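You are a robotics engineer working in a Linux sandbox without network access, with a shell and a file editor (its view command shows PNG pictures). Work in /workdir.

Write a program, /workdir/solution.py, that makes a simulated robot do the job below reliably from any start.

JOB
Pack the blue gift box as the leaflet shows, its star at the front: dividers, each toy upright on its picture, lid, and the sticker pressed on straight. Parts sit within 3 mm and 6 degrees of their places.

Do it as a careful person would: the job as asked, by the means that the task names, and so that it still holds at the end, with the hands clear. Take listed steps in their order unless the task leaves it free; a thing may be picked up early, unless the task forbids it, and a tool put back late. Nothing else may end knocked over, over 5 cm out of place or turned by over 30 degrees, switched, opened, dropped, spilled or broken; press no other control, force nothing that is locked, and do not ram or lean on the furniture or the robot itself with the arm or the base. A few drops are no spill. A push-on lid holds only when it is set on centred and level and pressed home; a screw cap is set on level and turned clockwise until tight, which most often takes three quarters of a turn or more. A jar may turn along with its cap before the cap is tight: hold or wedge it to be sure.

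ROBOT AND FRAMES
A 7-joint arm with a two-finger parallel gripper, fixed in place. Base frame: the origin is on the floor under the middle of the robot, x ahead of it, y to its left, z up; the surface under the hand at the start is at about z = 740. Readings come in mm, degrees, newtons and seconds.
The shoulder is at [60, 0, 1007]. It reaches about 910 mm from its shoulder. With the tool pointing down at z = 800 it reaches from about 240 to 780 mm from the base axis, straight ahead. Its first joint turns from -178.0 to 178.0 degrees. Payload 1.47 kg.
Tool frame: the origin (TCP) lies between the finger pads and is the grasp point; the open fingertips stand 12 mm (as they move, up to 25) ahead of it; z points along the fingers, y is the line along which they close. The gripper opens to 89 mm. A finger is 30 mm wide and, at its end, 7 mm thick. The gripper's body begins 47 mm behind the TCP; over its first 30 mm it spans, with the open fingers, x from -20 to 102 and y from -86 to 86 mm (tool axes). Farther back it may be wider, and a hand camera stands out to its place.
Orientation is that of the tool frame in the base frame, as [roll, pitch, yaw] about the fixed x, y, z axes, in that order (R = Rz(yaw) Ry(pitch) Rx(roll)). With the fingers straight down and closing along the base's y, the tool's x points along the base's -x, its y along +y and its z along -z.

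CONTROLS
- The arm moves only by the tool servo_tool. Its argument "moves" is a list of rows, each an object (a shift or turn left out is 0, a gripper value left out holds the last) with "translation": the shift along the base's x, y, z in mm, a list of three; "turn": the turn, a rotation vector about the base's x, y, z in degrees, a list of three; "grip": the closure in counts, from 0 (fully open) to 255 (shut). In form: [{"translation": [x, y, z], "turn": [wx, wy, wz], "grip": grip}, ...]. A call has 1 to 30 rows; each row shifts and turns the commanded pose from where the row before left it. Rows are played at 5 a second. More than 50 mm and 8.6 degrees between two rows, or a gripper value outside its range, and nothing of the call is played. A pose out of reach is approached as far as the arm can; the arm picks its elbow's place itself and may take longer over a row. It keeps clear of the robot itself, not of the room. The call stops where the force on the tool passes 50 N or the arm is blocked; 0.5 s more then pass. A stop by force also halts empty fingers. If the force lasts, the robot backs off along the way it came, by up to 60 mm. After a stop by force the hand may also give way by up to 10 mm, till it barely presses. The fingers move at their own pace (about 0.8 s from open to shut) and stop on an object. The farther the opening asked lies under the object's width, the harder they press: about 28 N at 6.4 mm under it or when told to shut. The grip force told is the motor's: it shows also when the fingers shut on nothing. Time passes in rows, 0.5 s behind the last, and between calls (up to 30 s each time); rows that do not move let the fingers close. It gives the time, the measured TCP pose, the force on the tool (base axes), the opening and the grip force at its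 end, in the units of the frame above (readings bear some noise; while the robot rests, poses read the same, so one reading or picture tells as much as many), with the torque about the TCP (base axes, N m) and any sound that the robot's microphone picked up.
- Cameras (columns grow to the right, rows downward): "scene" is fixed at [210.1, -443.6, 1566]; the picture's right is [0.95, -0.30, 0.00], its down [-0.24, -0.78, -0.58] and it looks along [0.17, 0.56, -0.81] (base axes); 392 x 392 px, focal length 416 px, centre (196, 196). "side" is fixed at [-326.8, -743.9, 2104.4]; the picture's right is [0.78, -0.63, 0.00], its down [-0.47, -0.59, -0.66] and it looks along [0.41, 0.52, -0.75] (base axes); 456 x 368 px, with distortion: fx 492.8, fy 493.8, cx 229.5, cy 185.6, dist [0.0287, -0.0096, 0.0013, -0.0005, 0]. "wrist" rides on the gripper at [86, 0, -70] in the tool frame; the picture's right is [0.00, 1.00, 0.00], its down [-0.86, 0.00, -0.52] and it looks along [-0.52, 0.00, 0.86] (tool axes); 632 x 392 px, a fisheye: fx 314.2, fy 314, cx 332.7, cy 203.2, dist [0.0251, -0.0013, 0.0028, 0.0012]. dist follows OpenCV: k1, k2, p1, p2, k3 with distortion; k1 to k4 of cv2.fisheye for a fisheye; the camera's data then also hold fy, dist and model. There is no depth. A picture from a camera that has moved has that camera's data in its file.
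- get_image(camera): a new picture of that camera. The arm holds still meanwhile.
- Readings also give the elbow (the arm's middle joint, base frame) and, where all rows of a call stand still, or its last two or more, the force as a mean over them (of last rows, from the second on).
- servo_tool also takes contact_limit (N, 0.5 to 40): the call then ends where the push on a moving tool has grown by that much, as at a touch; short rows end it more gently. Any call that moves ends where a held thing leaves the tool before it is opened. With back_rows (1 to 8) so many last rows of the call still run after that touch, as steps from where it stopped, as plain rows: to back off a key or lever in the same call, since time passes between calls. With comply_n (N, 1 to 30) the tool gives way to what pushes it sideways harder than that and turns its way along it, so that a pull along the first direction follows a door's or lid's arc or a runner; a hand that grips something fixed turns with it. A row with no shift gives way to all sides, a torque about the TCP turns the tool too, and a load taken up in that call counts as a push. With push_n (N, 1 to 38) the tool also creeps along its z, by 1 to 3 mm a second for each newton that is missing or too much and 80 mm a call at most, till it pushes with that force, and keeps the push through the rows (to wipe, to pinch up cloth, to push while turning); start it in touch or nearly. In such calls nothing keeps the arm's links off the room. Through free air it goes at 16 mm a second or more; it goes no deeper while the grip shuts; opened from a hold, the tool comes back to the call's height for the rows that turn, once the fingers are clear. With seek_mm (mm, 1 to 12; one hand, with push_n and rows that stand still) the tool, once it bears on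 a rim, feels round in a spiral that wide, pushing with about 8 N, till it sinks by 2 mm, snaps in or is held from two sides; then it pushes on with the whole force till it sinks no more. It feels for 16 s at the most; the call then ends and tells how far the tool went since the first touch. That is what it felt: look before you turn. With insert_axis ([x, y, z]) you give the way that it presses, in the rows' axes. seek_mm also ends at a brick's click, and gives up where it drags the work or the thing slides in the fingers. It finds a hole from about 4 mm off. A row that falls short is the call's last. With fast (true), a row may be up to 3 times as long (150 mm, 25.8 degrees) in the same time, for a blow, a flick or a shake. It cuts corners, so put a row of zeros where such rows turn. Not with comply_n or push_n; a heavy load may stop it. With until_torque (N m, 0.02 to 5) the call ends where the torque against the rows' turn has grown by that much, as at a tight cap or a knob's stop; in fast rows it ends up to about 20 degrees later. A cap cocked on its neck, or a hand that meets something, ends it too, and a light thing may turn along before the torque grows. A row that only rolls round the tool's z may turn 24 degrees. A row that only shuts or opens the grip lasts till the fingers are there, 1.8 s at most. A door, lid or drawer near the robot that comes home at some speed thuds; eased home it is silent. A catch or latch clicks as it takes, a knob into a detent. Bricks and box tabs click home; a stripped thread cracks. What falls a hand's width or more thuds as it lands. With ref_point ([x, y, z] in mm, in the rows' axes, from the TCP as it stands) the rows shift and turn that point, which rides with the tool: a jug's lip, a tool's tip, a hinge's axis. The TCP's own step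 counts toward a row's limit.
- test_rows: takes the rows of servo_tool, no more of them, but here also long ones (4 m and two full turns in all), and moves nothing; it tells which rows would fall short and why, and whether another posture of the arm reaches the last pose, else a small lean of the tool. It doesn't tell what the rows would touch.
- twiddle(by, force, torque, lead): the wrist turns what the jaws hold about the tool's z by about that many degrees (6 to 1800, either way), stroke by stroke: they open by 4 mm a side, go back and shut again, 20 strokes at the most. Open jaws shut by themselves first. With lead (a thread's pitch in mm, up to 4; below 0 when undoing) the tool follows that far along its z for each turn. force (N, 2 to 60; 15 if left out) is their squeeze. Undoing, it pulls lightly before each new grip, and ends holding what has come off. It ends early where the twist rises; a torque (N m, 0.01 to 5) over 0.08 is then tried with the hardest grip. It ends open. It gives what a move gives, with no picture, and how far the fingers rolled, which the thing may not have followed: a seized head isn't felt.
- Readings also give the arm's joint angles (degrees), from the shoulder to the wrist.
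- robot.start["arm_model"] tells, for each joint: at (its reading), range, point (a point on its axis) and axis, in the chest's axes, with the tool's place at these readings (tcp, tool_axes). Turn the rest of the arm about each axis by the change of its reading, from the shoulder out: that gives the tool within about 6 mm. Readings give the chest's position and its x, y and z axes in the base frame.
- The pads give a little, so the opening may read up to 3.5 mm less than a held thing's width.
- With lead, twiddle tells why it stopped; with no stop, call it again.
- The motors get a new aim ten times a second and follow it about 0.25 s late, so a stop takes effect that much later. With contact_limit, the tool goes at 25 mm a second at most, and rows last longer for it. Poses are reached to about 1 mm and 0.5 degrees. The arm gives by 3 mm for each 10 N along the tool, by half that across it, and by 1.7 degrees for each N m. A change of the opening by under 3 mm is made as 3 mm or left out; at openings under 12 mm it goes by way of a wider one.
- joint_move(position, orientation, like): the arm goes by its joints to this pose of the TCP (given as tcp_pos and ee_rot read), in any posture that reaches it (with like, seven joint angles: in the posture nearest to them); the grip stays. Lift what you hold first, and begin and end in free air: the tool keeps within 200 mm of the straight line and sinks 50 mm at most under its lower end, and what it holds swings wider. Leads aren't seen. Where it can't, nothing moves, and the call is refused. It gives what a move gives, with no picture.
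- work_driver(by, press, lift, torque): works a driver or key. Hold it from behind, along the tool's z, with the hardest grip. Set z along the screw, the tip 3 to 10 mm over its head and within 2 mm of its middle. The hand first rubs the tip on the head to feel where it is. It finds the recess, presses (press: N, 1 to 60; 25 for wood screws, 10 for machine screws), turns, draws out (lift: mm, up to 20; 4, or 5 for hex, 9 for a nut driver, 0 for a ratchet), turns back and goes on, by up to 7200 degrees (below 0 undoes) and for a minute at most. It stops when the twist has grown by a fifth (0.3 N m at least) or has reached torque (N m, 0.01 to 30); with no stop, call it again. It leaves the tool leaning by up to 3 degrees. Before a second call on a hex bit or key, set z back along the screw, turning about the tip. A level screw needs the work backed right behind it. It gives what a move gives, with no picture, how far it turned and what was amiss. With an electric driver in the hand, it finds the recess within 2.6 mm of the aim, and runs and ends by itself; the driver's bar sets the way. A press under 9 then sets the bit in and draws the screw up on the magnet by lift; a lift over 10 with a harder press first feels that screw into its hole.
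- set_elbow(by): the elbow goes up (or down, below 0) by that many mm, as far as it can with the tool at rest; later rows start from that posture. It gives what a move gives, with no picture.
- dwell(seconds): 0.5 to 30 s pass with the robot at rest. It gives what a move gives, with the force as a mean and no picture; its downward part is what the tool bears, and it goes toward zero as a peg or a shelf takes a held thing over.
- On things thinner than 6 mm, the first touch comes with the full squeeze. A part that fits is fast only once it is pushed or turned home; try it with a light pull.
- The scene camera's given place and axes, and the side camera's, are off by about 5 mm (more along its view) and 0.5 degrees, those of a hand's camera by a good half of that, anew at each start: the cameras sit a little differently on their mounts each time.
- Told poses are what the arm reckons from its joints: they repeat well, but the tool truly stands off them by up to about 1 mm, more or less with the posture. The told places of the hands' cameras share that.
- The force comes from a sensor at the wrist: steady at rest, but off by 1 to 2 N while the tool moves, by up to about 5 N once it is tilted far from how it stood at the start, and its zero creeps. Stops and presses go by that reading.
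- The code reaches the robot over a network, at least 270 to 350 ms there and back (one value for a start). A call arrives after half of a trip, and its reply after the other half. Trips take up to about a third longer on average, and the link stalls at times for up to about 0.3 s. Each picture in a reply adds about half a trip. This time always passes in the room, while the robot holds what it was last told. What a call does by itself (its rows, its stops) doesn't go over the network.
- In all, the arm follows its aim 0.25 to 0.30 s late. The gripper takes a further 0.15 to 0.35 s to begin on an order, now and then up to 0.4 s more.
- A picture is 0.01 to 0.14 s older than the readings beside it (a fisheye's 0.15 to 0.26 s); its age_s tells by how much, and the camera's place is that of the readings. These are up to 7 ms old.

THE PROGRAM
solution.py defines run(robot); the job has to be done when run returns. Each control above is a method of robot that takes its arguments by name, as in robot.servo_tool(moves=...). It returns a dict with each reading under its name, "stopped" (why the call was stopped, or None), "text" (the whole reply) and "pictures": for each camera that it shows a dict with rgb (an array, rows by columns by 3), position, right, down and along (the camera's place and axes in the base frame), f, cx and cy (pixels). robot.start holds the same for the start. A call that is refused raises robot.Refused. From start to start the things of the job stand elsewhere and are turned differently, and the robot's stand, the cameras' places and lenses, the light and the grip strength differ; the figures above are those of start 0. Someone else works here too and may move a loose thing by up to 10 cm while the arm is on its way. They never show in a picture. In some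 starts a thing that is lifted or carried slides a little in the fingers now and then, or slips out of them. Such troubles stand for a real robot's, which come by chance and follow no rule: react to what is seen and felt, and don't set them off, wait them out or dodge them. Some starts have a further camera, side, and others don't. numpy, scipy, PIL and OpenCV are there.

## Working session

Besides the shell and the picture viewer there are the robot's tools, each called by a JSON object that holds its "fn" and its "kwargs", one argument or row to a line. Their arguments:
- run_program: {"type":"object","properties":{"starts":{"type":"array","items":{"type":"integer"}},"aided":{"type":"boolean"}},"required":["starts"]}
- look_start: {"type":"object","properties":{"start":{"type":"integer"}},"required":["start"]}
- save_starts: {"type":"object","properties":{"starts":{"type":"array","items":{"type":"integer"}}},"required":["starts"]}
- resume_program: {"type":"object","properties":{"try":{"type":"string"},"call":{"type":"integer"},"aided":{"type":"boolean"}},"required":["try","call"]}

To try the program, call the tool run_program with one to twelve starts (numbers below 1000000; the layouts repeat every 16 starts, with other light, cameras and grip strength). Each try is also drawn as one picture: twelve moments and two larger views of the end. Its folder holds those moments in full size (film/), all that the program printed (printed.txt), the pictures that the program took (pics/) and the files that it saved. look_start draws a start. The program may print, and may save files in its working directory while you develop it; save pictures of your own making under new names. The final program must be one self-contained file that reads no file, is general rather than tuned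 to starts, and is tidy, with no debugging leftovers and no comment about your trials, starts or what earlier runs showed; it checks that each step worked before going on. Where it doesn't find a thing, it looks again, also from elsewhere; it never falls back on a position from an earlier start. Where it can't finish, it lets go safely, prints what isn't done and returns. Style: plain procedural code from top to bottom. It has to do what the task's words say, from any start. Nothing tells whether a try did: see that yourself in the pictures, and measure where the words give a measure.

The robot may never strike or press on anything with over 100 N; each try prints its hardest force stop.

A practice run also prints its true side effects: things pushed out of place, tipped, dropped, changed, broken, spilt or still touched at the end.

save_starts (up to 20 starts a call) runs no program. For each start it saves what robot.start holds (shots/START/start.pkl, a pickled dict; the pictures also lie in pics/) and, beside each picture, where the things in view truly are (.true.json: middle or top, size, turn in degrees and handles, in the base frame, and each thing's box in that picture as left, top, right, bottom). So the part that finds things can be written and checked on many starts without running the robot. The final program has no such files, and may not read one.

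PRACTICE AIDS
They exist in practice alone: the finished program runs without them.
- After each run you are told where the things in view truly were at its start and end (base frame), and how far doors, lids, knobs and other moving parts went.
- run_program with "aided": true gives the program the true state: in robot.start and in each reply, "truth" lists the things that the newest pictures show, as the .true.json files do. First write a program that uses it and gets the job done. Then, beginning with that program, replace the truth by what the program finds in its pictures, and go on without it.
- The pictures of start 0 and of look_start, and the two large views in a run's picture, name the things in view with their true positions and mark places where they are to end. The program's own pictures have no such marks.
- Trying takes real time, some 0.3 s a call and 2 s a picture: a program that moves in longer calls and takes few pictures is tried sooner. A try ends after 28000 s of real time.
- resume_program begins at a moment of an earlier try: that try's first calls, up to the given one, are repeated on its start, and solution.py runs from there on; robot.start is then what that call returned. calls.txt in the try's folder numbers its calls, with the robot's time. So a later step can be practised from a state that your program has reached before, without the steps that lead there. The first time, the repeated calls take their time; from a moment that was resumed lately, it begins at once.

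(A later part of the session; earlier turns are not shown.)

```bash
cd /workdir && cat src/e_plan.py src/f_mend.py src/f_main.py
```

```text
# ---------------------------------------------------------------- choosing a hold

def obstacles(kind, near):
    """Points on what stands about a place, apart from the thing of this kind, from its upper outlines down."""
    ring = np.array([about_z(angle)[:, 0] * 15 for angle in range(0, 360, 20)]) + 24 * UP
    shapes = {'box': np.vstack([frame_marks(88, 79), frame_marks(85, 76)]) + 62 * UP,
              'lid': np.vstack([frame_marks(45, 10) + 44 * UP, grid(range(-91, 92, 13), range(-81, 82, 9), (22,))]),
              'sticker': np.vstack([frame_marks(22, 28), grid(range(-56, 57, 14), range(-3, 108, 11))]),
              'leaflet': np.vstack([grid(range(-230, 231, 20), (0.3 * z - 150,), (z,)) for z in range(50, 301, 50)])}
    shapes.update({name: grid(np.linspace(-length / 2, length / 2, 40), (0,)) for name, (length, _, _) in DIVIDERS.items()})
    rack = grid(range(-48, 49, 12), (-17, -6, 6, 17), (-23,))
    tops = np.vstack([outward(pose, shapes.get(name, ring)) for name, pose in W['seen'].items() if name != kind]
                     + [outward(pose, rack) for name, pose in W['home'].items() if name in DIVIDERS])
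    points = np.vstack([tops - drop * UP for drop in range(0, 60, 12)])
    points = points[points[:, 2] > W['table'] + 4]
    return points[np.argsort(np.linalg.norm((points - near)[:, :2], axis=1))[:3000]]


def clearance(tool, opening, points):
    """How far the hand at a pose stays from the points; below zero where they are in its way."""
    x, y, z = inward(tool, points).T
    tip, half = tip_reach(opening), opening / 2
    parts = ((0, 15, half + 7, tip), (0, 15, half + 11.5, tip - 17), (0, 16, half + 17, tip - 38), (0, 18, half + 28, tip - 48),
             (41, 61, 60 + 0.6 * half, -47), (0, 46, 46, -77))
    gaps = np.array([[abs(x - middle) - long, abs(y) - wide, z - front] for middle, long, wide, front in parts])
    return (np.linalg.norm(np.maximum(gaps, 0), axis=1) + np.minimum(gaps.max(1), 0)).min()


def awkwardness(tool, opening, around):
    """What speaks against a tool pose: things near the hand, the limits of the arm, and grasps that failed there."""
    gap = clearance(tool, opening, around)
    strain = max(205 - stretch(tool), stretch(raised(tool, 30)) - 638, 0)
    twist = max(abs(roll(tool)) - 150 + (180 - tilt(tool)) / 1.5, 0)
    failures = sum(abs(place - tool[0]).max() < 12 and abs(axes - tool[1]).max() < 0.3 for place, axes in W['failed'])
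    return (max(12 - gap, 0) ** 2 + 50 * max(1.5 - gap, 0) + 3 * strain + strain ** 2 / 3 + 20 * twist
            + abs(roll(tool)) / 30 + 80 * failures)


def steep_enough(axes):
    return axes[2, 2] < -0.56 and PITCHES[0] <= -np.degrees(np.arcsin(axes[2, 0])) <= PITCHES[1]


def backed(tool, distance):
    """The tool pose a distance higher up, in the plane between the fingers."""
    return tool[0] + distance * unit(UP - tool[1][:, 1] * tool[1][2, 1]), tool[1]


def tip_height(tool, opening):
    """The height of the fingertips' lowest corner."""
    return outward(tool, grid((-15, 15), (-opening / 2 - 7, opening / 2 + 7), (tip_reach(opening),)))[:, 2].min()


def kept_above(tool, opening, level):
    return backed(tool, max(level - tip_height(tool, opening), 0) / np.sqrt(1 - tool[1][2, 1] ** 2))


def bite(tool, width, points):
    """How far inside the outline of the pads the deepest of these points lies."""
    x, _, z = inward(tool, points).T
    return np.minimum(15 - abs(x), tip_reach(width) - z).max()


def toy_width(kind, low, high):
    return 2 * np.interp(np.arange(low, high), *np.array(TOYS[kind][0]).T, right=0).max()


def toy_grasp(kind, pose):
    """The grasp of a standing toy, and its opening, that keeps the hand clear of the neighbours and the arm at ease."""
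    height = GRIP_HEIGHT.get(kind, 37.5)
    tips, width = pose[0] + (height - 26) * UP, toy_width(kind, height, 52)
    around = obstacles(kind, tips)
    around = around[(around[:, 2] > tips[2] - 15) & (np.linalg.norm(around - tips, axis=1) < 220)]
    around = np.vstack([around, tips - 100 * UP])
    front = heading(W['seen']['box'][1][:, 0])
    options = []
    for yaw, pitch, lean in product(range(0, 360, 15), (0, -7, 7, -14, 14, -21, 21, -28), (0, -6, 6)):
        axes = pointing(front + yaw, pitch) @ turn([lean, 0, 0])
        for spare, aside in product((14, 8), (0, -6, 6) if within_box(tips) and yaw % 90 == 0 else (0,)):
            grasp = tips_at(tips + aside * pointing(front + yaw)[:, 0], axes, width)
            cost = awkwardness(grasp, width + spare, around) + abs(pitch) + 5 * abs(lean) - 5 * spare + 5 * abs(aside)
            options.append(((grasp, width + spare), -cost))
    return ranked(options)[0][0]


def toy_holds(kind, pose):
    """The ways to take a toy that lies or leans, across its axis or from end to end: (path, opening, toy's pose, cost)."""
    pose = pose[0], about_z(heading(pose[1][:, 2])) @ turn([0, tilt(pose), 0])
    level = toy_foot(kind, pose) + 1
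    for height, spin, slant in product((42, 26, 11), range(0, 360, 15), range(-180, 180, 10)):
        axes = pose[1] @ pointing(spin, slant)
        if steep_enough(axes) and (height - 26) * np.cos(np.radians(slant)) > -3:
            width, core = toy_width(kind, height - 12, height + 12), outward(pose, grid((0,), (0,), height - np.r_[20:33:2]))
            stands = PITCHES[0] - 10 < slant < PITCHES[1] + 10
            for depth, spare in product((6, 12), (7, 14)):
                tool = kept_above(tips_at(core[3] + depth * axes[:, 2], axes, width), width + spare, level)
                depth = bite(tool, width, core)
                if depth > 3.5:
                    cost = 100 * (not stands) + max(abs(slant) - 50, 0) / 4 + 15 * (height != 42) - 4 * min(depth, 8) - 3 * spare
                    yield [backed(tool, 45), tool], width + spare, turned(pose, spin * UP), cost + (180 - tilt(tool)) / 4
    length = TOYS[kind][0][-1][0]
    middle = outward(pose, (0, 0, length / 2 - 26))
    for spin, side, aside in product(range(0, 360, 10), (90, -90), (0, -8, 8)):
        axes = pose[1] @ about_z(spin) @ turn([side, 0, 0])
        if steep_enough(axes):
            tool = kept_above(tips_at(middle + axes @ [aside, 0, 9], axes, length), length + 10, level)
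            if bite(tool, length, outward(pose, [(0, 0, length - 26)])) > 4:
                yield [backed(tool, 45), tool], length + 10, pose, 120 + abs(aside) + (180 - tilt(tool)) / 4


def scoop(edge, along, twist, side, pitch):
    """The path on which the fingers get a divider's edge between them and raise it by twist; and that edge's pose then."""
    risen = compose(turned(nudged(edge, -36 * np.eye(6)[2]), [twist, 0, 0]), (36 * UP, np.eye(3)))
    axes = risen[1] @ pointing(side, pitch)
    entry = tips_at(outward(edge, (along, 0, 0)) - risen[1] @ [0, 0.13 * twist, 11], axes, 3)
    return [(entry[0] + 35 * risen[1][:, 2], axes), entry, tips_at(outward(risen, (along, 0, -12)), axes, 3)], risen


def divider_holds(kind, pose):
    """The ways to take a divider, by its faces at either edge or across its width: (path, opening, its pose, cost)."""
    for along, side, pitch in product(np.linspace(-1, 1, 7) * (DIVIDERS[kind][0] / 2 - 10), (0, 180), range(-45, 46, 15)):
        cost = abs(along) / 2 + abs(pitch) / 2
        for upper, twist in product((True, False), range(-45, 46, 15)):
            edge = pose if upper else other_edge(pose)
            path, risen = scoop(edge, along, twist, side, pitch)
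            opening = 16 + abs(twist) / 4.5
            if steep_enough(path[1][1]) and tilt(risen) <= tilt(edge) + 1 and tip_height(path[1], opening) > W['table'] + 1:
                yield path, opening, risen if upper else other_edge(risen), cost + abs(twist) * (0.5 + abs(along) / 45) + 200 * (not upper)
        for face, twist in product((90, -90), range(-20, 21, 10)):
            axes = pose[1] @ turn([face + twist, 0, 0]) @ pointing(side, pitch)
            if steep_enough(axes):
                tips = outward(pose, (along, 0, -18)) + (1.5 + 0.32 * abs(twist)) * axes[:, 2]
                tool = kept_above(tips_at(tips, axes, 36), 40, W['table'] - 0.3)
                edges = [outward(pose, grid(along + np.r_[-15:16:3], (0,), (z,))) for z in (0, -36)]
                if min(bite(tool, 36, points) for points in edges) > 0.5:
                    deeper = kept_above(backed(tool, -3.5), 40, W['table'] - 0.3)
                    yield [backed(tool, 30), tool, deeper], 46, pose, cost + 70 + 3 * abs(twist)


def best_hold(kind, holds, around):
    """Of the holds, the one that suits hand and arm best: (path, opening, the thing's pose, clearance)."""
    rated = [((path, opening, pose, clearance(path[1], opening, around)), -cost - awkwardness(path[1], opening, around))
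             for path, opening, pose, cost in holds]
    require(rated, f'the {kind} lies where the hand cannot take it')
    return ranked(rated)[0][0]


# ---------------------------------------------------------------- putting right what has fallen

def likely_places(views, kind):
    """Where to look for a fallen thing: where the views show its colours, where it has been, and in the box."""
    leaflet = [(W['seen']['leaflet'], FOOTPRINTS['leaflet'])]
    places = [pose[0] for pose, _ in scan(views, kind, 6 if kind in TOYS else 2, leaflet)]
    places += [poses[kind][0] for poses in (W['seen'], W['home']) if kind in poses]
    if kind in TOYS:
        others = [pose[0] for name, pose in W['seen'].items() if name in TOYS and name != kind]
        cells = outward(W['seen']['box'], [(x, y, 30) for x, y in CELLS])
        return places + [cell for cell in cells if all(np.linalg.norm(cell - other) > 20 for other in others)]
    return places + [W['seen']['box'][0]]


def search(robot, kind):
    """Finds a toy, a divider or the lid, however it lies."""
    found = []
    for views in outlooks(robot, kind):
        tried = []
        for guess, score in ranked(any_pose(views, kind, place) for place in likely_places(views, kind)):
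            new = all(np.linalg.norm(guess[0] - place) > 20 for place in tried)
            if new and len(tried) < 3 and score > 0.12:
                tried.append(guess[0])
                found = ranked(found + [any_pose(views_about(robot, guess[0], 240), kind, guess[0])])
                if found[0][1] > 0.55:
                    return found[0][0]
    require(found and found[0][1] > (0.2 if kind in TOYS else 0.28), f'the {kind} was not found')
    return found[0][0]


def set_down(robot, tool, wider, asides=(0,)):
    """Carries the load to a tool pose, lowers it until it bears and opens the fingers. It feels for a slot to the sides."""
    travel(robot, raised(tool, 85))
    move(robot, raised(tool, 60))
    for aside in asides:
        aim = outward(tool, (0, aside, 0)), tool[1]
        if aside:
            follow(robot, [raised(ARM['aim'], 4), raised(aim, ARM['aim'][0][2] + 4 - aim[0][2])], 3)
        if sink(robot, aim) < 6:
            break
    W['seen'][LOAD['kind']] = compose(ARM['aim'], LOAD['held'])
    LOAD.clear()
    grip(robot, ARM['width'] + wider)


def put_back(robot):
    """Returns the load to where it stood at first."""
    home = W['home'][LOAD['kind']]
    around = obstacles(LOAD['kind'], home[0])
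    tools = [compose(turned(home, yaw * UP), inverse(LOAD['held'])) for yaw in (0, 180)]
    tool = min(tools, key=lambda one: awkwardness(one, 0, around[around[:, 2] > home[0][2] + 5]))
    set_down(robot, tool, 12, (0, 1, -1, 6.5) if LOAD['kind'] in DIVIDERS else (0,))
    let_go(robot, 0)


def toy_rest(kind):
    """The tool pose that stands the held toy on a free spot, or else lays it there so that the next hold can."""
    held, opening = LOAD['held'], ARM['width'] + 16
    slopes = {pitch: tilt(compose((UP, pointing(0, pitch)), held)) for pitch in range(PITCHES[0], PITCHES[1] + 1)}
    stands = min(slopes.values()) < 12
    pitch = min(slopes, key=lambda pitch: abs(slopes[pitch] - 90 * (not stands)) + abs(pitch) / 20)
    homes = np.array([pose[0] for name, pose in W['home'].items() if name in TOYS])
    options = []
    for spot in np.unique((homes[:, None] + homes).reshape(-1, 3) / 2, axis=0):
        around = obstacles(kind, spot)
        crowding = max(60 - np.linalg.norm((around[0] - spot)[:2]), 0) ** 2 / 3
        for yaw in range(0, 360, 30):
            toy = spot, pointing(yaw, pitch) @ held[1]
            tool = compose(raised(toy, W['table'] - toy_foot(kind, toy)), inverse(held))
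            tool = kept_above(tool, opening, W['table'])
            cost = awkwardness(tool, opening, around) + crowding + np.linalg.norm(spot - np.median(homes, 0)) / 5
            if not stands:
                cost += min(awkwardness(tips_at(spot - 16 * UP, pointing(heading(toy[1][:, 2]) + side, lean), 30), 40, around)
                            for side, lean in ((0, -45), (180, 45)))
            options.append((tool, -cost))
    return ranked(options)[0][0]


def right_toy(robot, kind, pose):
    """Takes a toy one step toward standing. True where it stands."""
    floor = W['table'] + 4 * within_box(pose[0])
    pose = (pose[0], np.eye(3)) if tilt(pose) < 10 else pose
    gap = toy_foot(kind, pose) - floor
    W['seen'][kind] = pose = raised(pose, -gap * (gap < 5))
    if tilt(pose) > 0:
        path, opening, pose, _ = best_hold(kind, toy_holds(kind, pose), obstacles(kind, pose[0]))
        open_to(robot, opening)
        take(robot, kind, pose, path, 6)
        set_down(robot, toy_rest(kind), 16)
        let_go(robot, 0)
    return tilt(pose) == 0


def shove(robot, kind, pose):
    """Pushes a divider along its length. False, with nothing done, where that would not make room for a hold."""
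    around = obstacles(kind, pose[0])
    options = []
    for side, distance in product((-1, 1), (27, 54, 81)):
        way = unit(side * pose[1][:, 0] * [1, 1, 0])
        hold = best_hold(kind, divider_holds(kind, (pose[0] + distance * way, pose[1])), around)
        end = outward(pose, grid((-side * DIVIDERS[kind][0] / 2,), (0,), (0, -18, -36)))
        tips = np.append(end[1, :2], max(end[:, 2].min() - 2, W['table'] + 0.5))
        for yaw, aside in product(range(0, 360, 90), (0, -0.4, 0.4, -0.8, 0.8)):
            ahead, across = (7, 15) if yaw % 180 else (15, 7)
            behind = tips - ahead * way + aside * across * np.cross(UP, way)
            path = [tips_at(behind + along * way, pointing(heading(way) + yaw), 0) for along in np.linspace(-7, distance, 4)]
            if min(hold[3], *(clearance(tool, 0, around) for tool in path)) > 1:
                cost = awkwardness(hold[0][1], hold[1], around) + awkwardness(path[-1], 0, around)
                options.append((path, -cost - 3 * distance - 20 * abs(aside)))
    if options:
        start, *_, finish = ranked(options)[0][0]
        open_to(robot, 0)
        travel(robot, raised(start, 80))
        move(robot, start, 5, contact_limit=4)
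        move(robot, (ARM['aim'][0] + finish[0] - start[0], start[1]), 3, contact_limit=6)
        lift(robot, 80)
    return bool(options)


def lay_on_rim(robot, kind):
    """Lays the held divider across a corner of the box's rim, where a finger can get under its inner edge."""
    by_faces = ARM['width'] < 10
    held = other_edge(LOAD['held']) if by_faces else LOAD['held']
    around = obstacles(kind, W['seen']['box'][0])
    options = []
    for x, y, face in product((-1, 1), repeat=3):
        inside = unit(np.array([-x, -y, 0.0]))
        rest = compose(W['seen']['box'], ([85 * x, 76 * y, 63.5] + 66 * inside,
                                          np.array([np.cross(face * UP, inside), face * UP, inside]).T))
        scoops = [scoop(rest, 0, -45 * face, side, 0) for side in (0, 180)]
        (_, entry, shut), risen = scoops[0]
        tool = compose(risen if by_faces else rest, inverse(held))
        cost = awkwardness(raised(tool, 20), 26, around) + min(awkwardness(path[1], 26, around) for path, _ in scoops)
        options.append(((tool, entry[0] - shut[0], risen[1][:, 2]), -cost - 1e6 * (tilt(tool) < 110)))
    tool, down, out = ranked(options)[0][0]
    set_down(robot, tool, 23 if by_faces else 10)
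    if by_faces:
        follow(robot, [(tool[0] + down, tool[1]), (tool[0] + down + 35 * out, tool[1])], 3, contact_limit=8)
    let_go(robot, 0)


def right_divider(robot, kind, pose):
    """Takes a divider one step toward standing where the hand can take it in the usual way. True where it does."""
    around = obstacles(kind, pose[0])
    if tilt(pose) < 6 and abs(pose[1][2, 0]) < 0.03 and clearance(divider_grasp(pose), 20, around) > 2:
        W['seen'][kind] = pose[0], about_z(heading(pose[1][:, 0]))
        return True
    path, opening, gripped, gap = best_hold(kind, divider_holds(kind, pose), around)
    if gap < 1.5 and shove(robot, kind, pose):
        return False
    open_to(robot, opening)
    take(robot, kind, gripped, path, 1.5)
    if ARM['width'] < 10 and LOAD['held'][1][2, 2] < 0:
        put_back(robot)
        return True
    lay_on_rim(robot, kind)
    return False


def right_lid(robot, kind, pose):
    """Sets the lid back on the table, unless it lies there."""
    if tilt(pose) < 3 and pose[0][2] < W['table'] + 4:
        W['seen'][kind] = upright(*pose[0][:2], 0, heading(pose[1][:, 0]))
        return True
    require(tilt(pose) < 50, 'the lid lies where the hand cannot take it')
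    on_lid = compose(inverse(W['home'][kind]), lid_grasp(W['home'][kind]))
    grasp = min((compose(turned(pose, yaw * UP), on_lid) for yaw in (0, 180)), key=lambda tool: abs(roll(tool)))
    open_to(robot, 40)
    take(robot, kind, pose, [backed(grasp, 28), grasp], 12)
    put_back(robot)
    return True


def recover(robot, kind):
    """Finds a thing that no longer stands where it stood, and works on it until it stands. Gives its pose."""
    step = right_toy if kind in TOYS else right_divider if kind in DIVIDERS else right_lid
    W['fallen'].add(kind)
    for _ in range(6):
        if kind != 'lid':
            find_box(robot)
        W['seen'][kind] = search(robot, kind)
        if step(robot, kind, W['seen'][kind]):
            W['fallen'].remove(kind)
            return W['seen'][kind]
    raise Trouble(f'the {kind} could not be put right')


# ---------------------------------------------------------------- the job

def persist(robot, step, *arguments):
    """Does a step. Where it goes wrong, frees the hand and tries again."""
    for left in range(5, -1, -1):
        try:
            return step(robot, *arguments)
        except (Trouble, ValueError, robot.Refused):
            try:
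                free_hand(robot)
            except Trouble:
                let_go(robot, 10)
            if not left:
                raise


def run(robot):
    note(robot.start)
    to_do = ['dividers', 'toys', 'lid', 'sticker']
    try:
        persist(robot, study_table)
        for kind in DIVIDERS:
            persist(robot, fit_divider, kind)
        to_do.remove('dividers')
        # The second round finds any toy that was pushed off its picture in the meantime.
        for kind in 2 * list(W['cells']):
            persist(robot, pack_toy, kind)
        to_do.remove('toys')
        persist(robot, close_lid)
        persist(robot, press_lid)
        to_do.remove('lid')
        persist(robot, lay_sticker)
        require(persist(robot, press_sticker), 'the sticker is not straight on its place')
        print('The gift box is packed.')
    except (Trouble, ValueError, robot.Refused) as trouble:
        if LOAD:
            let_go(robot, 30)
        print(f'Not done: {", ".join(to_do)}, because {trouble}.')
```

```bash
cd /workdir && cat src/e_steps.py
```

```text
# ---------------------------------------------------------------- finding things

def survey(robot, radius, side):
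    """Pictures all round the front of the robot, looking along the arc to one side."""
    open_to(robot, 89)
    angles = sorted(range(-40, 111, 30), reverse=bool(bearing(ARM['pose'][0]) > 35))
    return [look_from(robot, (polar(angle, radius, 315), pointing(angle + 90 * side, -10))) for angle in angles]


def views_about(robot, place, height):
    open_to(robot, 89)
    return [look_from(robot, overhead(place, height, offset, -8)) for offset in (90, 180, -90, 0)]


def outlooks(robot, kind):
    """Ever wider sets of pictures: about the place where a thing was last seen, then of the whole table."""
    yield views_about(robot, W['seen'][kind][0], 320) if kind in W['seen'] else W['survey']
    for radius, side in ((430, -1), (560, 1)):
        W['survey'] = survey(robot, radius, side)
        yield W['survey']


def footprints(kind):
    """The ground that other things cover, where kind is not to be sought."""
    return [(pose, FOOTPRINTS[name]) for name, pose in W['seen'].items() if name in FOOTPRINTS and name != kind
            and not (name in DIVIDERS and within_box(pose[0]))]


def guesses(robot, kind):
    """Places to try for a thing: where it was last seen, then what more and more pictures show."""
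    if kind in W['seen'] and kind not in W['fallen']:
        yield W['seen'][kind]
    elif kind in DIVIDERS and kind in W['home']:
        yield W['home'][kind]
    if kind in ('box', 'sticker'):
        for views in outlooks(robot, kind):
            yield from [pose for pose, _ in seek(views, kind, footprints(kind))[:2]]
    else:
        yield recover(robot, kind)


def locate(robot, kind, stand, opening):
    """Finds a thing and ends with the hand at stand(pose) above it. Gives its pose as seen from there, and the view."""
    for pose in guesses(robot, kind):
        open_to(robot, opening)
        for _ in range(3):
            guess = pose
            view = look_from(robot, stand(guess))
            pose = refit(view, kind, guess)
            if pose is None:
                break
            if np.less_equal(apart(pose, guess), (6, 4)).all():
                W['fallen'].discard(kind)
                return pose, view
    raise Trouble(f'the {kind} was not found')


def study_table(robot):
    """Finds everything. The box is measured from all sides and felt, and with it the camera's mount."""
    W['survey'] = survey(robot, 430, -1)
    for box in guesses(robot, 'box'):
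        views = [look_from(robot, overhead(box[0], *stand)) for stand in
                 ((260, -60, 0), (230, -90, -30), (260, -180, 0), (340, -180, 0), (330, -270, -30), (260, -300, 0))]
        box, agreement = fit_edges(views, box_edges, box, (15, 15, 5, 0, 0, 5, 4, 4, 4, 0.4, 0.4, 0.4), 16)
        W['mount'] = np.zeros(6)
        if agreement > 0.75:
            floor = press(robot, outward(box, (0, 0, 4)), heading(box[1][:, 0]), 4, 80)
            again = refit(look_from(robot, overhead(box[0], 260, -180, 0)), 'box', box)
            require(abs(floor) < 8 and again and apart(again, box)[0] < 10, 'the floor of the box was not felt')
            box, _ = fit_edges(views, box_edges, raised(box, floor), (15, 15, 0, 0, 0, 5, 4, 4, 4, 0.4, 0.4, 0.4), 16)
            W['table'] = box[0][2]
            W['seen']['box'], W['cells'] = read_floor(views + W['survey'], box)
            break
    require('box' in W['seen'], 'the box was not found')
    W['seen']['leaflet'] = nudged(scan(views + W['survey'], 'leaflet', 1)[0][0], 150 * np.eye(6)[1])
    for kind in ['lid', 'sticker', *TOYS, *DIVIDERS]:
        found = [(pose, score - max(np.linalg.norm(pose[0] - box[0]) - 500, 0) / 1000)
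                 for pose, score in seek(W['survey'] + (views if kind in TOYS else []), kind, footprints(kind))]
        if found:
            W['seen'][kind] = W['home'][kind] = ranked(found)[0][0]


def front_kept(box):
    """A new pose of the box, with the front that is nearest to the last one."""
    return box[0], box[1] @ about_z(180 * (box[1][:, 0] @ W['seen']['box'][1][:, 0] < 0))


def keep_box(box):
    """Notes a new pose of the box. What is packed goes along."""
    shift = compose(front_kept(box), inverse(W['seen']['box']))
    packed = {kind: compose(shift, pose) for kind, pose in W['seen'].items() if within_box(pose[0])}
    W['seen'].update(packed, box=front_kept(box))


def find_box(robot):
    keep_box(locate(robot, 'box', lambda box: overhead(box[0], 250, -180, 0), 89)[0])


def box_stayed(view):
    """Notes the box's pose in a view. True where it is about where it was."""
    last = W['seen']['box']
    box = refit(view, 'box', last)
    if box:
        keep_box(box)
    return bool(box) and apart(box, last)[0] < 5


def holds(robot, check, *arguments):
    """Makes a check by touch. Where it fails the box may have been moved, so that is found anew for a second one."""
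    if check(robot, *arguments):
        return True
    find_box(robot)
    return check(robot, *arguments)


def in_box(x, y, z, yaw):
    """A place in the box's frame, turned by yaw or its opposite, whichever suits the arm."""
    box = W['seen']['box']
    front = heading(box[1][:, 0])
    return np.array([x, y, z], float), about_z(easy_yaw(outward(box, (x, y, z)), front + yaw) - front)


# ---------------------------------------------------------------- taking and placing

def from_above(place, grasp):
    """For an upright thing at a place: its pose once the fingers have squared it, and the path to the grasp."""
    across = grasp[1][:, 1]
    along = unit(np.cross(across, UP))
    place = place - across * (across @ (place - grasp[0]))
    return (place, np.array([along, across, np.cross(along, across)]).T), [raised(grasp, 28), grasp]


def seize(robot, kind, pose, path, narrowest):
    """Goes along a path and grips the thing, which then has this pose."""
    opening = ARM['width']
    travel(robot, raised(path[0], 32))
    move(robot, path[0])
    W['failed'].append(path[1])
    if not follow(robot, path[1:], 5, contact_limit=6):
        require(apart(ARM['pose'], path[-1])[0] < 4.5, f'the fingers met something at the {kind}')
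        lift(robot, 1.5)
    grip(robot, 0)
    require(narrowest < ARM['width'] < opening - 3, f'the fingers missed the {kind}')
    W['failed'].clear()
    LOAD.update(kind=kind, narrowest=narrowest, source=ARM['aim'], held=compose(inverse(ARM['aim']), pose))


def take(robot, kind, pose, path, narrowest):
    seize(robot, kind, pose, path, narrowest)
    lift(robot, 30, 8)
    lift(robot, 52, 20)


def let_go(robot, wider):
    LOAD.clear()
    open_to(robot, ARM['width'] + wider)
    lift(robot, 28, 10)
    lift(robot, 50)


def sink(robot, pose):
    """Lowers the tool to a pose and on until it bears. Gives how far above the pose it stopped."""
    if move(robot, raised(pose, 6), 3, contact_limit=5):
        move(robot, raised(pose, -6), 1.5, contact_limit=5)
    return ARM['pose'][0][2] - pose[0][2]


def free_hand(robot):
    """Sets a load down where it was taken, and leaves the hand above the things. It keeps the sticker."""
    if LOAD.get('kind') == 'sticker':
        lift(robot, 60, 5)
        return
    if LOAD:
        source = LOAD['source']
        lift(robot, max(source[0][2] + 75 - ARM['pose'][0][2], 0), 15)
        travel(robot, raised(source, 75))
        sink(robot, source)
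    let_go(robot, 10)


def goal(place):
    """The tool pose that has the load at a place in the box's frame."""
    return compose(compose(W['seen']['box'], place), inverse(LOAD['held']))


def measure_load(view):
    """Corrects the pose of the load in the tool's frame."""
    if LOAD['kind'] not in TOYS:
        spread = (6, 2, 6, 4, 4, 3) if LOAD['kind'] == 'lid' else (6, 1, 0, 0, 0, 0)
        pose = refit(view, LOAD['kind'], compose(view['tool'], LOAD['held']), spread, 24)
        if pose:
            LOAD['held'] = compose(inverse(view['tool']), pose)


def line_up(robot, place, hover):
    """Hovers above a place in the box's frame, and measures from there the load and, unless that hides it, the box."""
    for _ in range(4):
        before = goal(place)
        view = look_from(robot, raised(before, hover))
        measure_load(view)
        box = W['seen']['box'] if LOAD['kind'] == 'lid' else refit(view, 'box', W['seen']['box'])
        if box is None:
            find_box(robot)
        else:
            keep_box(box)
            if apart(goal(place), before)[0] < 12:
                return
    raise Trouble('the box would not stay in place')


def press(robot, place, yaw, force, hover):
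    """Presses on a place with the shut fingertips, from a height and back. Gives how far above it they stopped."""
    pose = tips_at(place, pointing(easy_yaw(place, yaw)), 0)
    open_to(robot, 0)
    travel(robot, raised(pose, hover))
    if move(robot, raised(pose, 3), 5, contact_limit=force):
        move(robot, raised(pose, -4 - force * 0.35), 1, contact_limit=force)
    height = ARM['pose'][0][2] - pose[0][2]
    lift(robot, hover - height)
    return height


# ---------------------------------------------------------------- dividers

def divider_grasp(pose):
    return tips_at(pose[0] - 16.5 * UP, pointing(easy_yaw(pose[0], heading(pose[1][:, 0])), -12), 3)


def slip_between_walls(robot, place):
    """Dips the divider's near end into the box, leads it to the wall and levels it. True where it is between the walls."""
    corner = np.array([-DIVIDERS[LOAD['kind']][0] / 2, 0, -36])

    def dipped(gap, height, slope):
        axes = turn([0, -slope, 0])
        return goal(compose(place, (corner + [gap, 0, height] - axes @ corner, axes)))

    move(robot, dipped(2.5, 66, 4))
    return follow(robot, [dipped(2.5, 50, 4), dipped(-0.7, 50, 4), dipped(-1.9, 50, 0)], 1.5, contact_limit=5)


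def divider_seated(robot, kind, place):
    """Presses near both ends of a divider's place. True where its top edge is felt there."""
    top = compose(W['seen']['box'], place)
    spots = outward(top, grid((27 - DIVIDERS[kind][0] / 2, DIVIDERS[kind][0] / 2 - 27), (0,)))
    return max(abs(press(robot, spot, heading(top[1][:, 0]), 6, 45)) for spot in spots) < 3


def slide_down(robot, place):
    """Lowers the divider from between the walls into its guides. True where it went down."""
    for aside, slid in ((0, 7), (0, 11), (0.8, 12), (-0.8, 16)):
        view = look(robot)
        measure_load(view)
        if not box_stayed(view):
            break
        aim = goal(nudged(place, np.array([0, aside, 0, 0, 0, 0])))
        move(robot, raised(aim, 43), 3, contact_limit=5)
        height = sink(robot, aim)
        if height < slid:
            return True
        lift(robot, 50 - height, 5)
    return False


def fit_divider(robot, kind):
    pose, _ = locate(robot, kind, lambda guess: raised(divider_grasp(guess), 90), 20)
    W['seen'][kind] = pose
    if abs(pose[0][2] - W['table'] - 41) < 0.5 and not within_box(pose[0]):
        W['home'][kind] = pose
    take(robot, kind, *from_above(pose[0], divider_grasp(pose)), 1.5)
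    x, y, yaw = DIVIDERS[kind][2]
    place = in_box(x, y, 40, yaw)
    for _ in range(3):
        line_up(robot, place, 92)
        if slip_between_walls(robot, place) and slide_down(robot, place):
            W['seen'][kind] = compose(W['seen']['box'], place)
            let_go(robot, 10)
            require(holds(robot, divider_seated, kind, place), f'the {kind} is not down in its guides')
            return
        lift(robot, 40, 10)
    raise Trouble(f'the {kind} would not go in')


# ---------------------------------------------------------------- toys

def find_toy(robot, kind):
    """Looks straight down on a toy. Gives the way from where it stands to its place in the box."""
    def stand(guess):
        tool = camera_at(guess[0], 210, pointing(heading(toy_grasp(kind, guess)[0][1][:, 1]) - 90, -15))
        return tool if stretch(tool) < 638 else camera_at(guess[0], 210, pointing(bearing(guess[0]) + 150, -15))

    pose, view = locate(robot, kind, stand, 60)
    if within_box(pose[0]) and not box_stayed(view):
        find_box(robot)
    W['seen'][kind] = pose
    return outward(W['seen']['box'], (*W['cells'][kind], 30)) - pose[0]


def toy_place(kind):
    """A toy's place in the box. The fingers close along a wall, and in a corner they lean away from the other."""
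    x, y = W['cells'][kind]
    place = in_box(x, y, 30, 0 if 76 - abs(y) > 85 - abs(x) else 90)
    lean = np.clip(toy_width(kind, GRIP_HEIGHT.get(kind, 37.5), 52) / 2 - 10.5, 0, 5) if x and y else 0
    axes = turn([0, -np.sign(x) * lean, 0])
    return place[0] + W['aims'][kind] - 26 * UP + 26 * axes[:, 2], axes @ place[1]


def check_toy(robot, kind):
    """Looks at a toy that was let go in its cell. A small miss shifts the aim for the next time."""
    W['seen'][kind] = compose(W['seen']['box'], (np.array([*W['cells'][kind], 30]), np.eye(3)))
    way = find_toy(robot, kind)
    if np.linalg.norm(way) < 5:
        W['aims'][kind] += 0.6 * way @ W['seen']['box'][1]
    require(np.linalg.norm(way) < 2.3, f'the {kind} is not on its picture')


def pack_toy(robot, kind):
    if np.linalg.norm(find_toy(robot, kind)) < 2.3:
        return
    grasp, opening = toy_grasp(kind, W['seen'][kind])
    open_to(robot, opening)
    take(robot, kind, *from_above(W['seen'][kind][0], grasp), 6)
    place = toy_place(kind)
    for _ in range(2):
        line_up(robot, place, 85)
        move(robot, raised(goal(place), 62))
        height = sink(robot, goal(place))
        if height < 16:
            let_go(robot, 8)
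            return check_toy(robot, kind)
        lift(robot, 70 - height, 10)
    raise Trouble(f'the {kind} would not go in')


# ---------------------------------------------------------------- lid

def lid_grasp(pose):
    """The grasp across the bow's knot, leaning as far as the arm's reach needs."""
    yaw = easy_yaw(pose[0], heading(pose[1][:, 0]))
    for pitch in range(0, -36, -5):
        grasp = tips_at(outward(pose, (0, 0, 25.5 + 15 * np.sin(np.radians(-pitch)))), pointing(yaw, pitch), 19)
        if stretch(raised(grasp, 30)) < 638:
            break
    return grasp


def lid_seated(robot):
    """Presses on the bow's knot, harder if need be. True where the lid is right down."""
    box = W['seen']['box']
    return any(abs(press(robot, outward(box, (0, 0, 83)), heading(box[1][:, 0]), force, 35)) < 1.5 for force in (20, 36))


def press_lid(robot):
    require(holds(robot, lid_seated), 'the lid is not right down')


def close_lid(robot):
    if 'lid' in W['fallen']:
        recover(robot, 'lid')
        for kind in W['cells']:
            persist(robot, pack_toy, kind)
    find_box(robot)
    pose, _ = locate(robot, 'lid', lambda guess: raised(lid_grasp(guess), 110), 36)
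    W['seen']['lid'] = W['home']['lid'] = pose
    take(robot, 'lid', *from_above(pose[0], lid_grasp(pose)), 12)
    place = in_box(0, 0, 43, 0)
    for aside in ((0, 0), (0, 0), (1, 1), (-1, -1), (1, -1), (-1, 1)):
        line_up(robot, place, 60)
        aim = goal(nudged(place, np.array([*aside, 0, 0, 0, 0])))
        move(robot, raised(aim, 30))
        height = sink(robot, aim)
        if height < 15:
            let_go(robot, 16)
            del W['seen']['lid']
            W['closed'] = True
            return
        lift(robot, 35 - height, 10)
    raise Trouble('the lid would not go on')


# ---------------------------------------------------------------- sticker

def pinch(frame, along, height, lean):
    """A tool pose with the fingertips over a frame's y axis, their faces across it, leaning to point along it."""
    return compose(frame, tips_at(np.array([0, along, height]), turn([lean, 0, 0]) @ pointing(W['flip']), 3))


def sticker_place(box):
    return compose(front_kept(box), (np.array([53, -47, 65.5]), np.eye(3)))


def over_feeder(sticker):
    """A stand above the sticker, with the hand that way round in which its last joint suits the feeder and the lid."""
    def strain(flip):
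        at_feeder, at_lid = (abs(roll((pose[0], pose[1] @ pointing(flip))))
                             for pose in (sticker, sticker_place(W['seen']['box'])))
        return max(at_feeder, at_lid - 30)

    W['flip'] = min((0, 180), key=strain)
    return pinch(sticker, -10, 85, 0)


def peel_sticker(robot):
    """Scoops the overhanging end up on one finger, pinches it and peels the sticker off its feeder."""
    sticker, _ = locate(robot, 'sticker', over_feeder, 32)
    W['seen']['sticker'] = sticker
    open_to(robot, 18)
    move(robot, pinch(sticker, -38, 40, 42))
    require(move(robot, pinch(sticker, -38, -2, 42), 5, contact_limit=8), 'the hand met something at the feeder')
    follow(robot, [pinch(sticker, -15.6, -2, 42), pinch(sticker, -13, 4, 42)], 2)
    grip(robot, 0)
    move(robot, pinch(sticker, -21, 36, 42), 3)
    move(robot, pinch(sticker, -21, 70, 42), 10)
    # At this lean the wrist may roll over; a move by the joints brings its usual posture back.
    swing(robot, pinch(sticker, -40, 140, 10))
    require(refit(look(robot), 'sticker', sticker, STANDING, 8) is None, 'the sticker stayed on its feeder')
    LOAD.update(kind='sticker', narrowest=-1, held=(42 * UP, np.eye(3)))


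def rolling_out(frame):
    """Tool poses that lay the hanging sticker down while its free edge stays in place."""
    slopes = np.radians([(80, 80), (65, 70), (45, 58), (20, 41), (0, 28), (0, -5)])
    return [pinch(frame, 26.8 - 18.7 * np.cos(pair).sum(), 8.5 + 18.7 * np.sin(pair).sum(), 10) for pair in slopes]


def hanging_offset(view):
    """The hanging sticker shows edge-on as a light line. Its end tells how far aside in the fingers the sticker sits."""
    xs = np.arange(8, 36, 0.2)
    spots = outward(view['tool'], grid(xs, np.arange(-7, 7, 0.25), (62,))).reshape(len(xs), -1, 3)
    light = np.log(sample(view['rgb'], project(view, spots)).min(-1) + 10)
    line = (light[:, 6:-6] - np.maximum(light[:, :-12], light[:, 12:])).max(1)
    offset = xs[line >= 0.35 * np.median(line[:30])].max(initial=0) - 25.5
    return offset * (abs(offset) < 7.5)


def roll_out(robot):
    """Rolls the sticker out on the lid, anew where it lies off its place. Gives the frame in which it was laid."""
    seat = None
    for tolerance in (2.4, 2.6, 2.8, 3.0):
        keep_box(locate(robot, 'box', lambda box: raised(rolling_out(sticker_place(box))[0], 35), 0)[0])
        view = look_from(robot, raised(rolling_out(sticker_place(W['seen']['box']))[0], 6))
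        if not box_stayed(view):
            continue
        place = sticker_place(W['seen']['box'])
        seat = seat or (-hanging_offset(view) * pointing(W['flip'])[:, 0], np.eye(3))
        frame = compose(place, seat)
        path = rolling_out(frame)
        follow(robot, [raised(path[0], 5)] + path, 2, contact_limit=3)
        view = look(robot)
        if box_stayed(view) and apart(ARM['pose'], path[-1])[0] < 8:
            laid = refit(view, 'free end', place, (5, 5, 0, 0, 0, 1), 24)
            if not laid or apart(laid, place)[0] < tolerance:
                return frame
            seat = compose(inverse(laid), frame)
        follow(robot, path[-2::-1] + [raised(path[0], 10)], 1)
    raise Trouble('the sticker would not lie on its place')


def lay_sticker(robot):
    """Puts the sticker on the lid. One finger holds it down while the other comes off its glue."""
    if not LOAD:
        peel_sticker(robot)
    frame = roll_out(robot)
    LOAD.clear()
    grip(robot, 18)
    follow(robot, [pinch(frame, -15, 3, 0), pinch(frame, -16, -8, 0)], 1.5, contact_limit=8)
    let_go(robot, 22)


def find_sticker(robot):
    """Looks down on the closed box. Gives the sticker's pose."""
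    box, view = locate(robot, 'box', lambda guess: overhead(sticker_place(guess)[0], 220, -180, -15), 89)
    keep_box(box)
    sticker = refit(view, 'laid', sticker_place(box))
    require(sticker, 'the sticker is not on the lid')
    return sticker


def press_sticker(robot):
    """Presses the sticker on all over, and tries the lid once more."""
    before = find_sticker(robot)
    for spot in outward(before, grid((-7, 7), (20, 7, -7, -20))):
        require(abs(press(robot, spot, heading(before[1][:, 0]), 12, 25)) < 3, 'the sticker was not felt')
    press_lid(robot)
    after = find_sticker(robot)
    require(apart(before, after)[0] < 12, 'the box moved under the fingers')
    return np.less(apart(after, sticker_place(W['seen']['box'])), (3, 6)).all()
```

```bash
cd /workdir && cat dev/dbg.py dev/drop.py dev/x4.py dev/x5.py dev/x6.py dev/ed.py dev/show.sh dev/lib.py dev/pp.py
```

```text
# ======== practice wrapper
import pickle, sys, time
np.set_printoptions(precision=1, suppress=True, linewidth=200)
_LOG = open('log.txt', 'w'); _N = {'pic': 0, 'call': 0, 'truth': [], 'all': {}}
def _log(*a): print(*a, file=_LOG, flush=True)
def _p(pose): return None if pose is None else f"{pose[0]} {Rotation.from_matrix(pose[1]).as_euler('xyz', degrees=True)}"
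def _chain():
    f = sys._getframe(2); o = []
    while f and f.f_code.co_name not in ('run', '_run'):
        if f.f_code.co_name[0] not in '<_' and f.f_code.co_name not in ('follow', 'g', 'look', 'look_from', 'persist'): o.append(f.f_code.co_name)
        f = f.f_back
    return '<'.join(o[:3])
def _nm(k): return ('long' if DIVIDERS[k][0] > 160 else 'short') + ' divider' if k in DIVIDERS else k.replace('free end', 'sticker').replace('laid', 'sticker')
def _held():
    T = [t for t in _N['truth'] if LOAD and _nm(LOAD['kind']) in t['name']]
    if not T: return ''
    t = min(T, key=lambda t: np.linalg.norm(t['centre'] - outward(ARM['pose'], (0, 0, 30))))
    return f"HELD {t['name']} {inward(ARM['pose'], t['centre'])} tilt {t['tilt']} w {ARM['width']}"
class _Spy:
    def __init__(s, r): s.r = r; s.start = r.start; s.Refused = r.Refused
    def __getattr__(s, n):
        def call(**k):
            _N['call'] += 1
            try: r = getattr(s.r, n)(**k)
            except s.r.Refused as e:
                _N['call'] -= 1; _log('  REFUSED', n, str(e)[:160], k if n == 'joint_move' else ''); raise
            if n == 'get_image':
                name = f"p{_N['pic']:03d}"; _N['pic'] += 1; _N['truth'] = r.get('truth', [])
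                pickle.dump(dict(r, p=ARM['pose'][0], R=ARM['pose'][1], width=ARM['width'], W={k: v for k, v in W.items() if k != 'survey'}, LOAD=dict(LOAD), call=_N['call']), open(name + '.pkl', 'wb'))
                _log(f"#{_N['call']} {name}", _chain(), _held())
            else:
                snd = [l for l in r['text'].split('\n') if 'sound' in l or 'heard' in l]
                _log(f" #{_N['call']} {r['time_s']:.0f}s", _chain(), r['tcp_pos'], 'F', r['contact_force'], 'w', r['width'], 'q', [int(a) for a in r['joint angles']], *(['STOP', r['stopped'][15:50]] if r['stopped'] else []), *snd)
                if snd or (r['stopped'] and 'contact_limit' not in k): print('!', _N['call'], _chain(), LOAD.get('kind'), round(r['tcp_pos'][2]), (r['stopped'] or '')[15:45], *snd)
            return r
        return call
def _wrap(name, fmt):
    if name not in globals(): return
    f = globals()[name]
    def g(*a, **k):
        r = f(*a, **k); _log('   ', name, fmt(r, *a)); return r
    globals()[name] = g
def _tr(kind, pose):
    t = [t for t in _N['truth'] if _nm(kind) in t['name']]
    if not t or pose is None: return ''
    t = min(t, key=lambda t: np.linalg.norm(t['centre'] - pose[0])); return f"TRUE {t['centre']} {t['yaw']} tilt {t['tilt']}"
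def _rel(kind):
    b = [t for t in _N['truth'] if 'gift box' in t['name']]; t = [t for t in _N['truth'] if kind in t['name']]
    if not b or not t: return None
    box = W['seen']['box']
    return box[1].T @ (np.array(t[0]['centre']) - b[0]['centre'])
_wrap('refit', lambda r, v, kind, pose, *a: f"{kind} {_p(r)} d {None if r is None else inward(pose, r[0])} q {_N.get('q', 0):.2f} {_tr(kind, r or pose)}")
_wrap('measure_load', lambda r, v: f"{LOAD['kind']} {_p(LOAD['held'])}")
_wrap('seek', lambda r, v, kind, *a: f"{kind} {[(p[0][:2].round().tolist(), round(float(q), 2)) for p, q in r[:3]]}")
_wrap('study_table', lambda r, *a: f"{W['mount']} {_p(W['seen']['box'])} {list(W['cells'])}")
_wrap('find_toy', lambda r, robot, kind: f"{kind} {(r := np.linalg.norm(r)):.1f} " + (f"ERR {inward(W['seen']['box'], W['seen'][kind][0])[:2] - W['cells'][kind]} true {None if _rel(kind) is None else _rel(kind)[:2] - W['cells'][kind]}" if r < 30 else ''))
for _n in ('sink', 'press'): _wrap(_n, lambda r, *a: f'{r:.1f}')
for _n in ('slip_between_walls', 'divider_seated', 'lid_seated'): _wrap(_n, lambda r, *a: r)
for _n in ('fit_edges', 'fit_toy'):
    def _g(*a, _f=globals()[_n], **k):
        r = _f(*a, **k); _N['q'] = r[1]; return r
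    globals()[_n] = _g
def _sticker(r, *a):
    t = [t for t in _N['truth'] if 'sticker' in t['name']]; b = [t for t in _N['truth'] if 'lid' in t['name']]; R = W['seen']['box'][1]
    if t and b: print('sticker true', (R.T @ (np.array(t[0]['centre']) - b[0]['centre']) - [53, -47, 0])[:2], int(wrap(t[0]['yaw'] - heading(R[:, 0])).round()), t[0]['foot_top_z'], 'lid', b[0]['foot_top_z'], 'flip', W['flip'], 'lays', _N.get('lays'))
_wrap('press_sticker', _sticker)
def _rf(v, kind, pose, *a, _f=refit):
    r = _f(v, kind, pose, *a)
    if kind in ('free end', 'laid'): _N.setdefault('lays', []).append(r and inward(pose, r[0])[:2].round(1).tolist())
    return r
refit = _rf
def _toys(robot, _f=close_lid):
    if 'said' not in _N:
        _N['said'] = 1; print('toys', ' '.join(f"{k[:4]} {v}" for k, v in _N['all'].items()), 'table', round(W['table'], 1))
    return _f(robot)
close_lid = _toys
def _ft(robot, kind, _f=find_toy):
    r = _f(robot, kind); e = _rel(kind)
    if 1.6 < np.linalg.norm(r) < 8: print('A', kind, f"{np.linalg.norm(r):.1f}/{np.nan if e is None else np.linalg.norm(e[:2] - W['cells'][kind]):.1f}")
    _N['all'][kind] = f"{np.linalg.norm(r):.1f}/{np.nan if e is None else np.linalg.norm(e[:2] - W['cells'][kind]):.1f}"
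    return r
find_toy = _ft
def _se(robot, kind, _f=search):
    P = _f(robot, kind); c = outward(P, (0, 0, -18 if kind in DIVIDERS else 22 if kind == 'lid' else 0))
    t = min([t for t in _N['truth'] if _nm(kind) in t['name']], key=lambda t: np.linalg.norm(t['centre'] - c), default=None)
    print('S', _N['call'], kind, 'box' * int(within_box(c)), f"z{c[2] - W['table']:.0f} t{tilt(P):.0f}", t and f"e{np.linalg.norm(t['centre'] - c):.0f} t{t['tilt']}")
    return P
search = _se
def _bh(kind, holds, around, _f=best_hold):
    h = _f(kind, holds, around)
    if h and sys._getframe(1).f_code.co_name != 'shove': print(f" H c{h[3]:.0f} o{h[1]:.0f} lean{180 - tilt(h[0][1]):.0f} z{compose(inverse(h[0][1]), h[2])[1][2, 2]:.1f}")
    return h
best_hold = _bh
_wrap('any_pose', lambda r, v, kind, place: f"{kind} {place} -> {_p(r[0])} {r[1]:.2f}")
for _n in ('shove', 'lay_on_rim', 'put_back'):
    def _g(*a, _f=globals()[_n], _n=_n):
        print(' ', _n, _N['call'], end=' '); r = _f(*a); print('' if r is None else r); return r
    globals()[_n] = _g
def _init(s, text):
    Exception.__init__(s, text); print('T', _N['call'], text); _log('TROUBLE', text)
Trouble.__init__ = _init
_run = run
def run(robot):
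    t = time.process_time()
    try: _run(_Spy(robot))
    except Trouble as e: print("GAVE UP", e)
    except SystemExit: pass
    finally: print('cpu', round(time.process_time() - t), 'pics', _N['pic'])


# ======== practice: forced drops
_DONE = set(); EARLY = 0.3
def _rng(robot):
    if 'rng' not in globals(): globals()['rng'] = np.random.default_rng(int(robot.start['pictures']['wrist']['rgb'].sum()))
def take(robot, kind, pose, path, narrowest, _f=take):
    _rng(robot)
    if kind in _DONE or kind not in DROP or kind in W['fallen'] or rng.uniform() > EARLY: return _f(robot, kind, pose, path, narrowest)
    _DONE.add(kind)
    if rng.uniform() > CHANCE: return _f(robot, kind, pose, path, narrowest)
    seize(robot, kind, pose, path, narrowest); lift(robot, rng.uniform(25, 70), 8)
    move(robot, (ARM['aim'][0] + rng.normal(0, 2, 3), turn(np.append(rng.normal(0, 4, 2), 0)) @ ARM['aim'][1]))
    robot.servo_tool(moves=[{'translation': [0, 0, 6], 'grip': 60}] * 5)
    print('DROP early', kind)
    note(robot.servo_tool(moves=[{'grip': 255}]))
def carry(robot, pose, _f=carry):
    kind = LOAD['kind']
    _rng(robot)
    if kind in _DONE or kind not in DROP or kind in W['fallen'] or kind == 'sticker': return _f(robot, pose)
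    _DONE.add(kind)
    if rng.uniform() > CHANCE: return _f(robot, pose)
    start = ARM['aim']; part = rng.uniform(0.05, 1.0) ** 0.8
    spin = bearing(pose[0]) - bearing(start[0]) - roll(pose) + roll(start)
    rel = Rotation.from_matrix(about_z(-spin) @ pose[1] @ start[1].T).as_rotvec(degrees=True)
    mid = start[0] + part * (pose[0] - start[0]), turn(np.append(rng.normal(0, 8 if kind in TOYS else 2, 2), 0)) @ about_z(spin * part) @ turn(rel * part) @ start[1]
    d = unit(pose[0] - start[0]) * 20
    _f(robot, (mid[0] - 3 * d, mid[1]))
    robot.servo_tool(moves=[{'translation': d.tolist()}] * 3 + [{'translation': d.tolist(), 'grip': 60}] * 2)
    print('DROP', kind, round(part, 2))
    note(robot.servo_tool(moves=[{'grip': 255}]))
DROP = list(TOYS); CHANCE = 0.6
def close_lid(robot): raise SystemExit
DROP = list(DIVIDERS); CHANCE = 0.6
def pack_toy(robot, kind): raise SystemExit
DROP = ['lid']; CHANCE = 0.0
def pack_toy(robot, kind): pass
def fit_divider(robot, kind): pass
def locate(robot, kind, stand, opening, _f=locate):
    pose, view = _f(robot, kind, stand, opening)
    if kind == 'sticker':
        _rng(robot); d = rng.choice([-1, 1]) * rng.uniform(2, 4.5); print('OFF', round(d, 1)); pose = outward(pose, (d, 0, 0)), pose[1]
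    return pose, view
import glob
def sub(a, b, files='/workdir/src/*.py'):
    hits=[f for f in sorted(glob.glob(files)) for _ in range(open(f).read().count(a))]
    if len(hits)!=1: print('!! FAILED', len(hits), repr(a[:70])); return
    s=open(hits[0]).read(); open(hits[0],'w').write(s.replace(a,b))
def redef(name, text):
    """replace a top-level function (text '' removes it)"""
    import re
    for f in sorted(glob.glob('/workdir/src/*.py')):
        s=open(f).read(); m=re.search(r'^def %s\(.*?(?=^\S|\Z)'%name, s.replace('\ndef %s('%name,'\ndef %s('%name), re.S|re.M)
        i=s.find('\ndef %s('%name)
        if i<0: continue
        m=re.search(r'\n\n\n(?=\S)', s[i+1:]); j=i+1+m.start() if m else len(s.rstrip('\n'))
        s=s[:i+1]+text.strip('\n')+s[j:] if text else s[:i-2]+s[j:]
        open(f,'w').write(s); return
    print('!! NO DEF', name)
show () 
{ 
    grep -n "" runs/$1/log.txt | sed -E 's/ q \[[^]]*\]//; s/ +/ /g; s/\[ /[/g' | awk -v a="#$2 " -v n=$3 'index($0,a)&&!f{f=1} f&&n-->0' | cut -c1-${4:-165};
    echo
}
import glob,pickle,time,sys
for f in ('a_head','b_vision','c_find','c_loose'):
    try: exec(compile(open(f'/workdir/src/{f}.py').read(),f,'exec'))
    except FileNotFoundError: pass
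np.set_printoptions(precision=2, suppress=True, linewidth=200)
RUNS=sorted(glob.glob('/workdir/runs/01[12]_start*'))
def things(d):
    T={}
    for f in [d+'/start.pkl']+sorted(glob.glob(d+'/sv*.pkl')+glob.glob(d+'/cal*.pkl')):
        for t in pickle.load(open(f,'rb'))['truth']: T[(t['name'],tuple(t['centre']))]=t
    o={}
    for (n,c),t in T.items(): o.setdefault(n.replace('wooden ',''),[]).append(np.r_[c,t['yaw']])
    return o
def lv(f):
    r=pickle.load(open(f if f.endswith('pkl') else f+'.pkl','rb'))
    v=make_view(r['pictures']['wrist'],r['width']); v['raw']=r['pictures']['wrist']['rgb']; v['rec']=r
    return v
def save(f, im): cv2.imwrite('/workdir/v/' + f + '.png', np.ascontiguousarray(im[:, :, ::-1]) if im.ndim == 3 else im)
PAL=np.array([(190,160,110),(255,255,255),(40,40,40),(40,70,200),(250,220,0),(220,20,20),(20,170,40),(0,170,170),(130,40,170),(255,130,200),(255,130,0),(120,70,30),(150,150,150),(230,230,170)],float)
def paint(v): return np.clip(np.tensordot(v['class']*v['free'],PAL[:len(v['class'])],(0,0)),0,255).astype(np.uint8)
def mont(O,nc,sc=1,name='t'):
    O=list(O)
    while len(O)%nc: O.append(O[0]*0)
    save(name,cv2.resize(np.vstack([np.hstack(O[i:i+nc]) for i in range(0,len(O),nc)]),None,fx=sc,fy=sc,interpolation=cv2.INTER_CUBIC if sc>1 else cv2.INTER_AREA))

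def lw(n):
    f=n if n.startswith('/') else '/workdir/runs/'+n; f=f[:-4] if f.endswith('.pkl') else f
    W.update(pickle.load(open(f+'.pkl','rb')).get('W',{})); return lv(f)
def tru(v,kind,near=None):
    T=[t for t in v['rec']['truth'] if kind in t['name']]
    return min(T,key=lambda t:np.linalg.norm(t['centre']-(v['tool'][0] if near is None else near))) if T else None
def piclog(run):
    import re
    return [(m.group(1),l) for l in open(f'/workdir/runs/{run}/log.txt') if (m:=re.match(r'#\d+ (p\d+)',l))]
def draw_toy(im,v,kind,pose,sc=1,off=(0,0),col=(0,255,0)):
    for r in toy_rings(kind)[0]: cv2.polylines(im,[np.int32(((project(v,outward(pose,r))-off+.5)*sc)*16)],True,col,1,cv2.LINE_AA,4)

def drops(prefix):
    import re
    o=[]
    for d in sorted(glob.glob(f'/workdir/runs/{prefix}_start*')):
        for l in open(d+'/printed.txt'):
            m=re.match(r'DROP (.*?) [\d.]+ pics (\d+) from \[(.*?)\] to \[(.*?)\].* tilt (\d+) yaw (\S+)',l)
            if m: o.append(dict(run=d.split('/')[-1],kind=m[1],pic=int(m[2]),near=np.array(m[3].split(),float),at=np.array(m[4].split(','),float),tilt=int(m[5]),yaw=float(m[6])))
    return o
def dviews(d): return [lw(f"{d['run']}/p{d['pic']+k:03d}") for k in range(6)]
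from lib import *
# usage: pp.py run call [call...]: the first picture at or after each call
run=sys.argv[1]; L=[(int(l[1:].split()[0]),p) for p,l in piclog(run)]; O=[]
for c in sys.argv[2:]:
    c,p=[x for x in L if x[0]>=int(c)][0]; im=pickle.load(open(f'/workdir/runs/{run}/{p}.pkl','rb'))['pictures']['wrist']['rgb'].copy(); cv2.putText(im,f'{c} {p}',(5,20),0,.6,(255,255,0),2); O.append(im)
mont(O,2 if len(O)<5 else 3,1 if len(O)<5 else 0.7)
```

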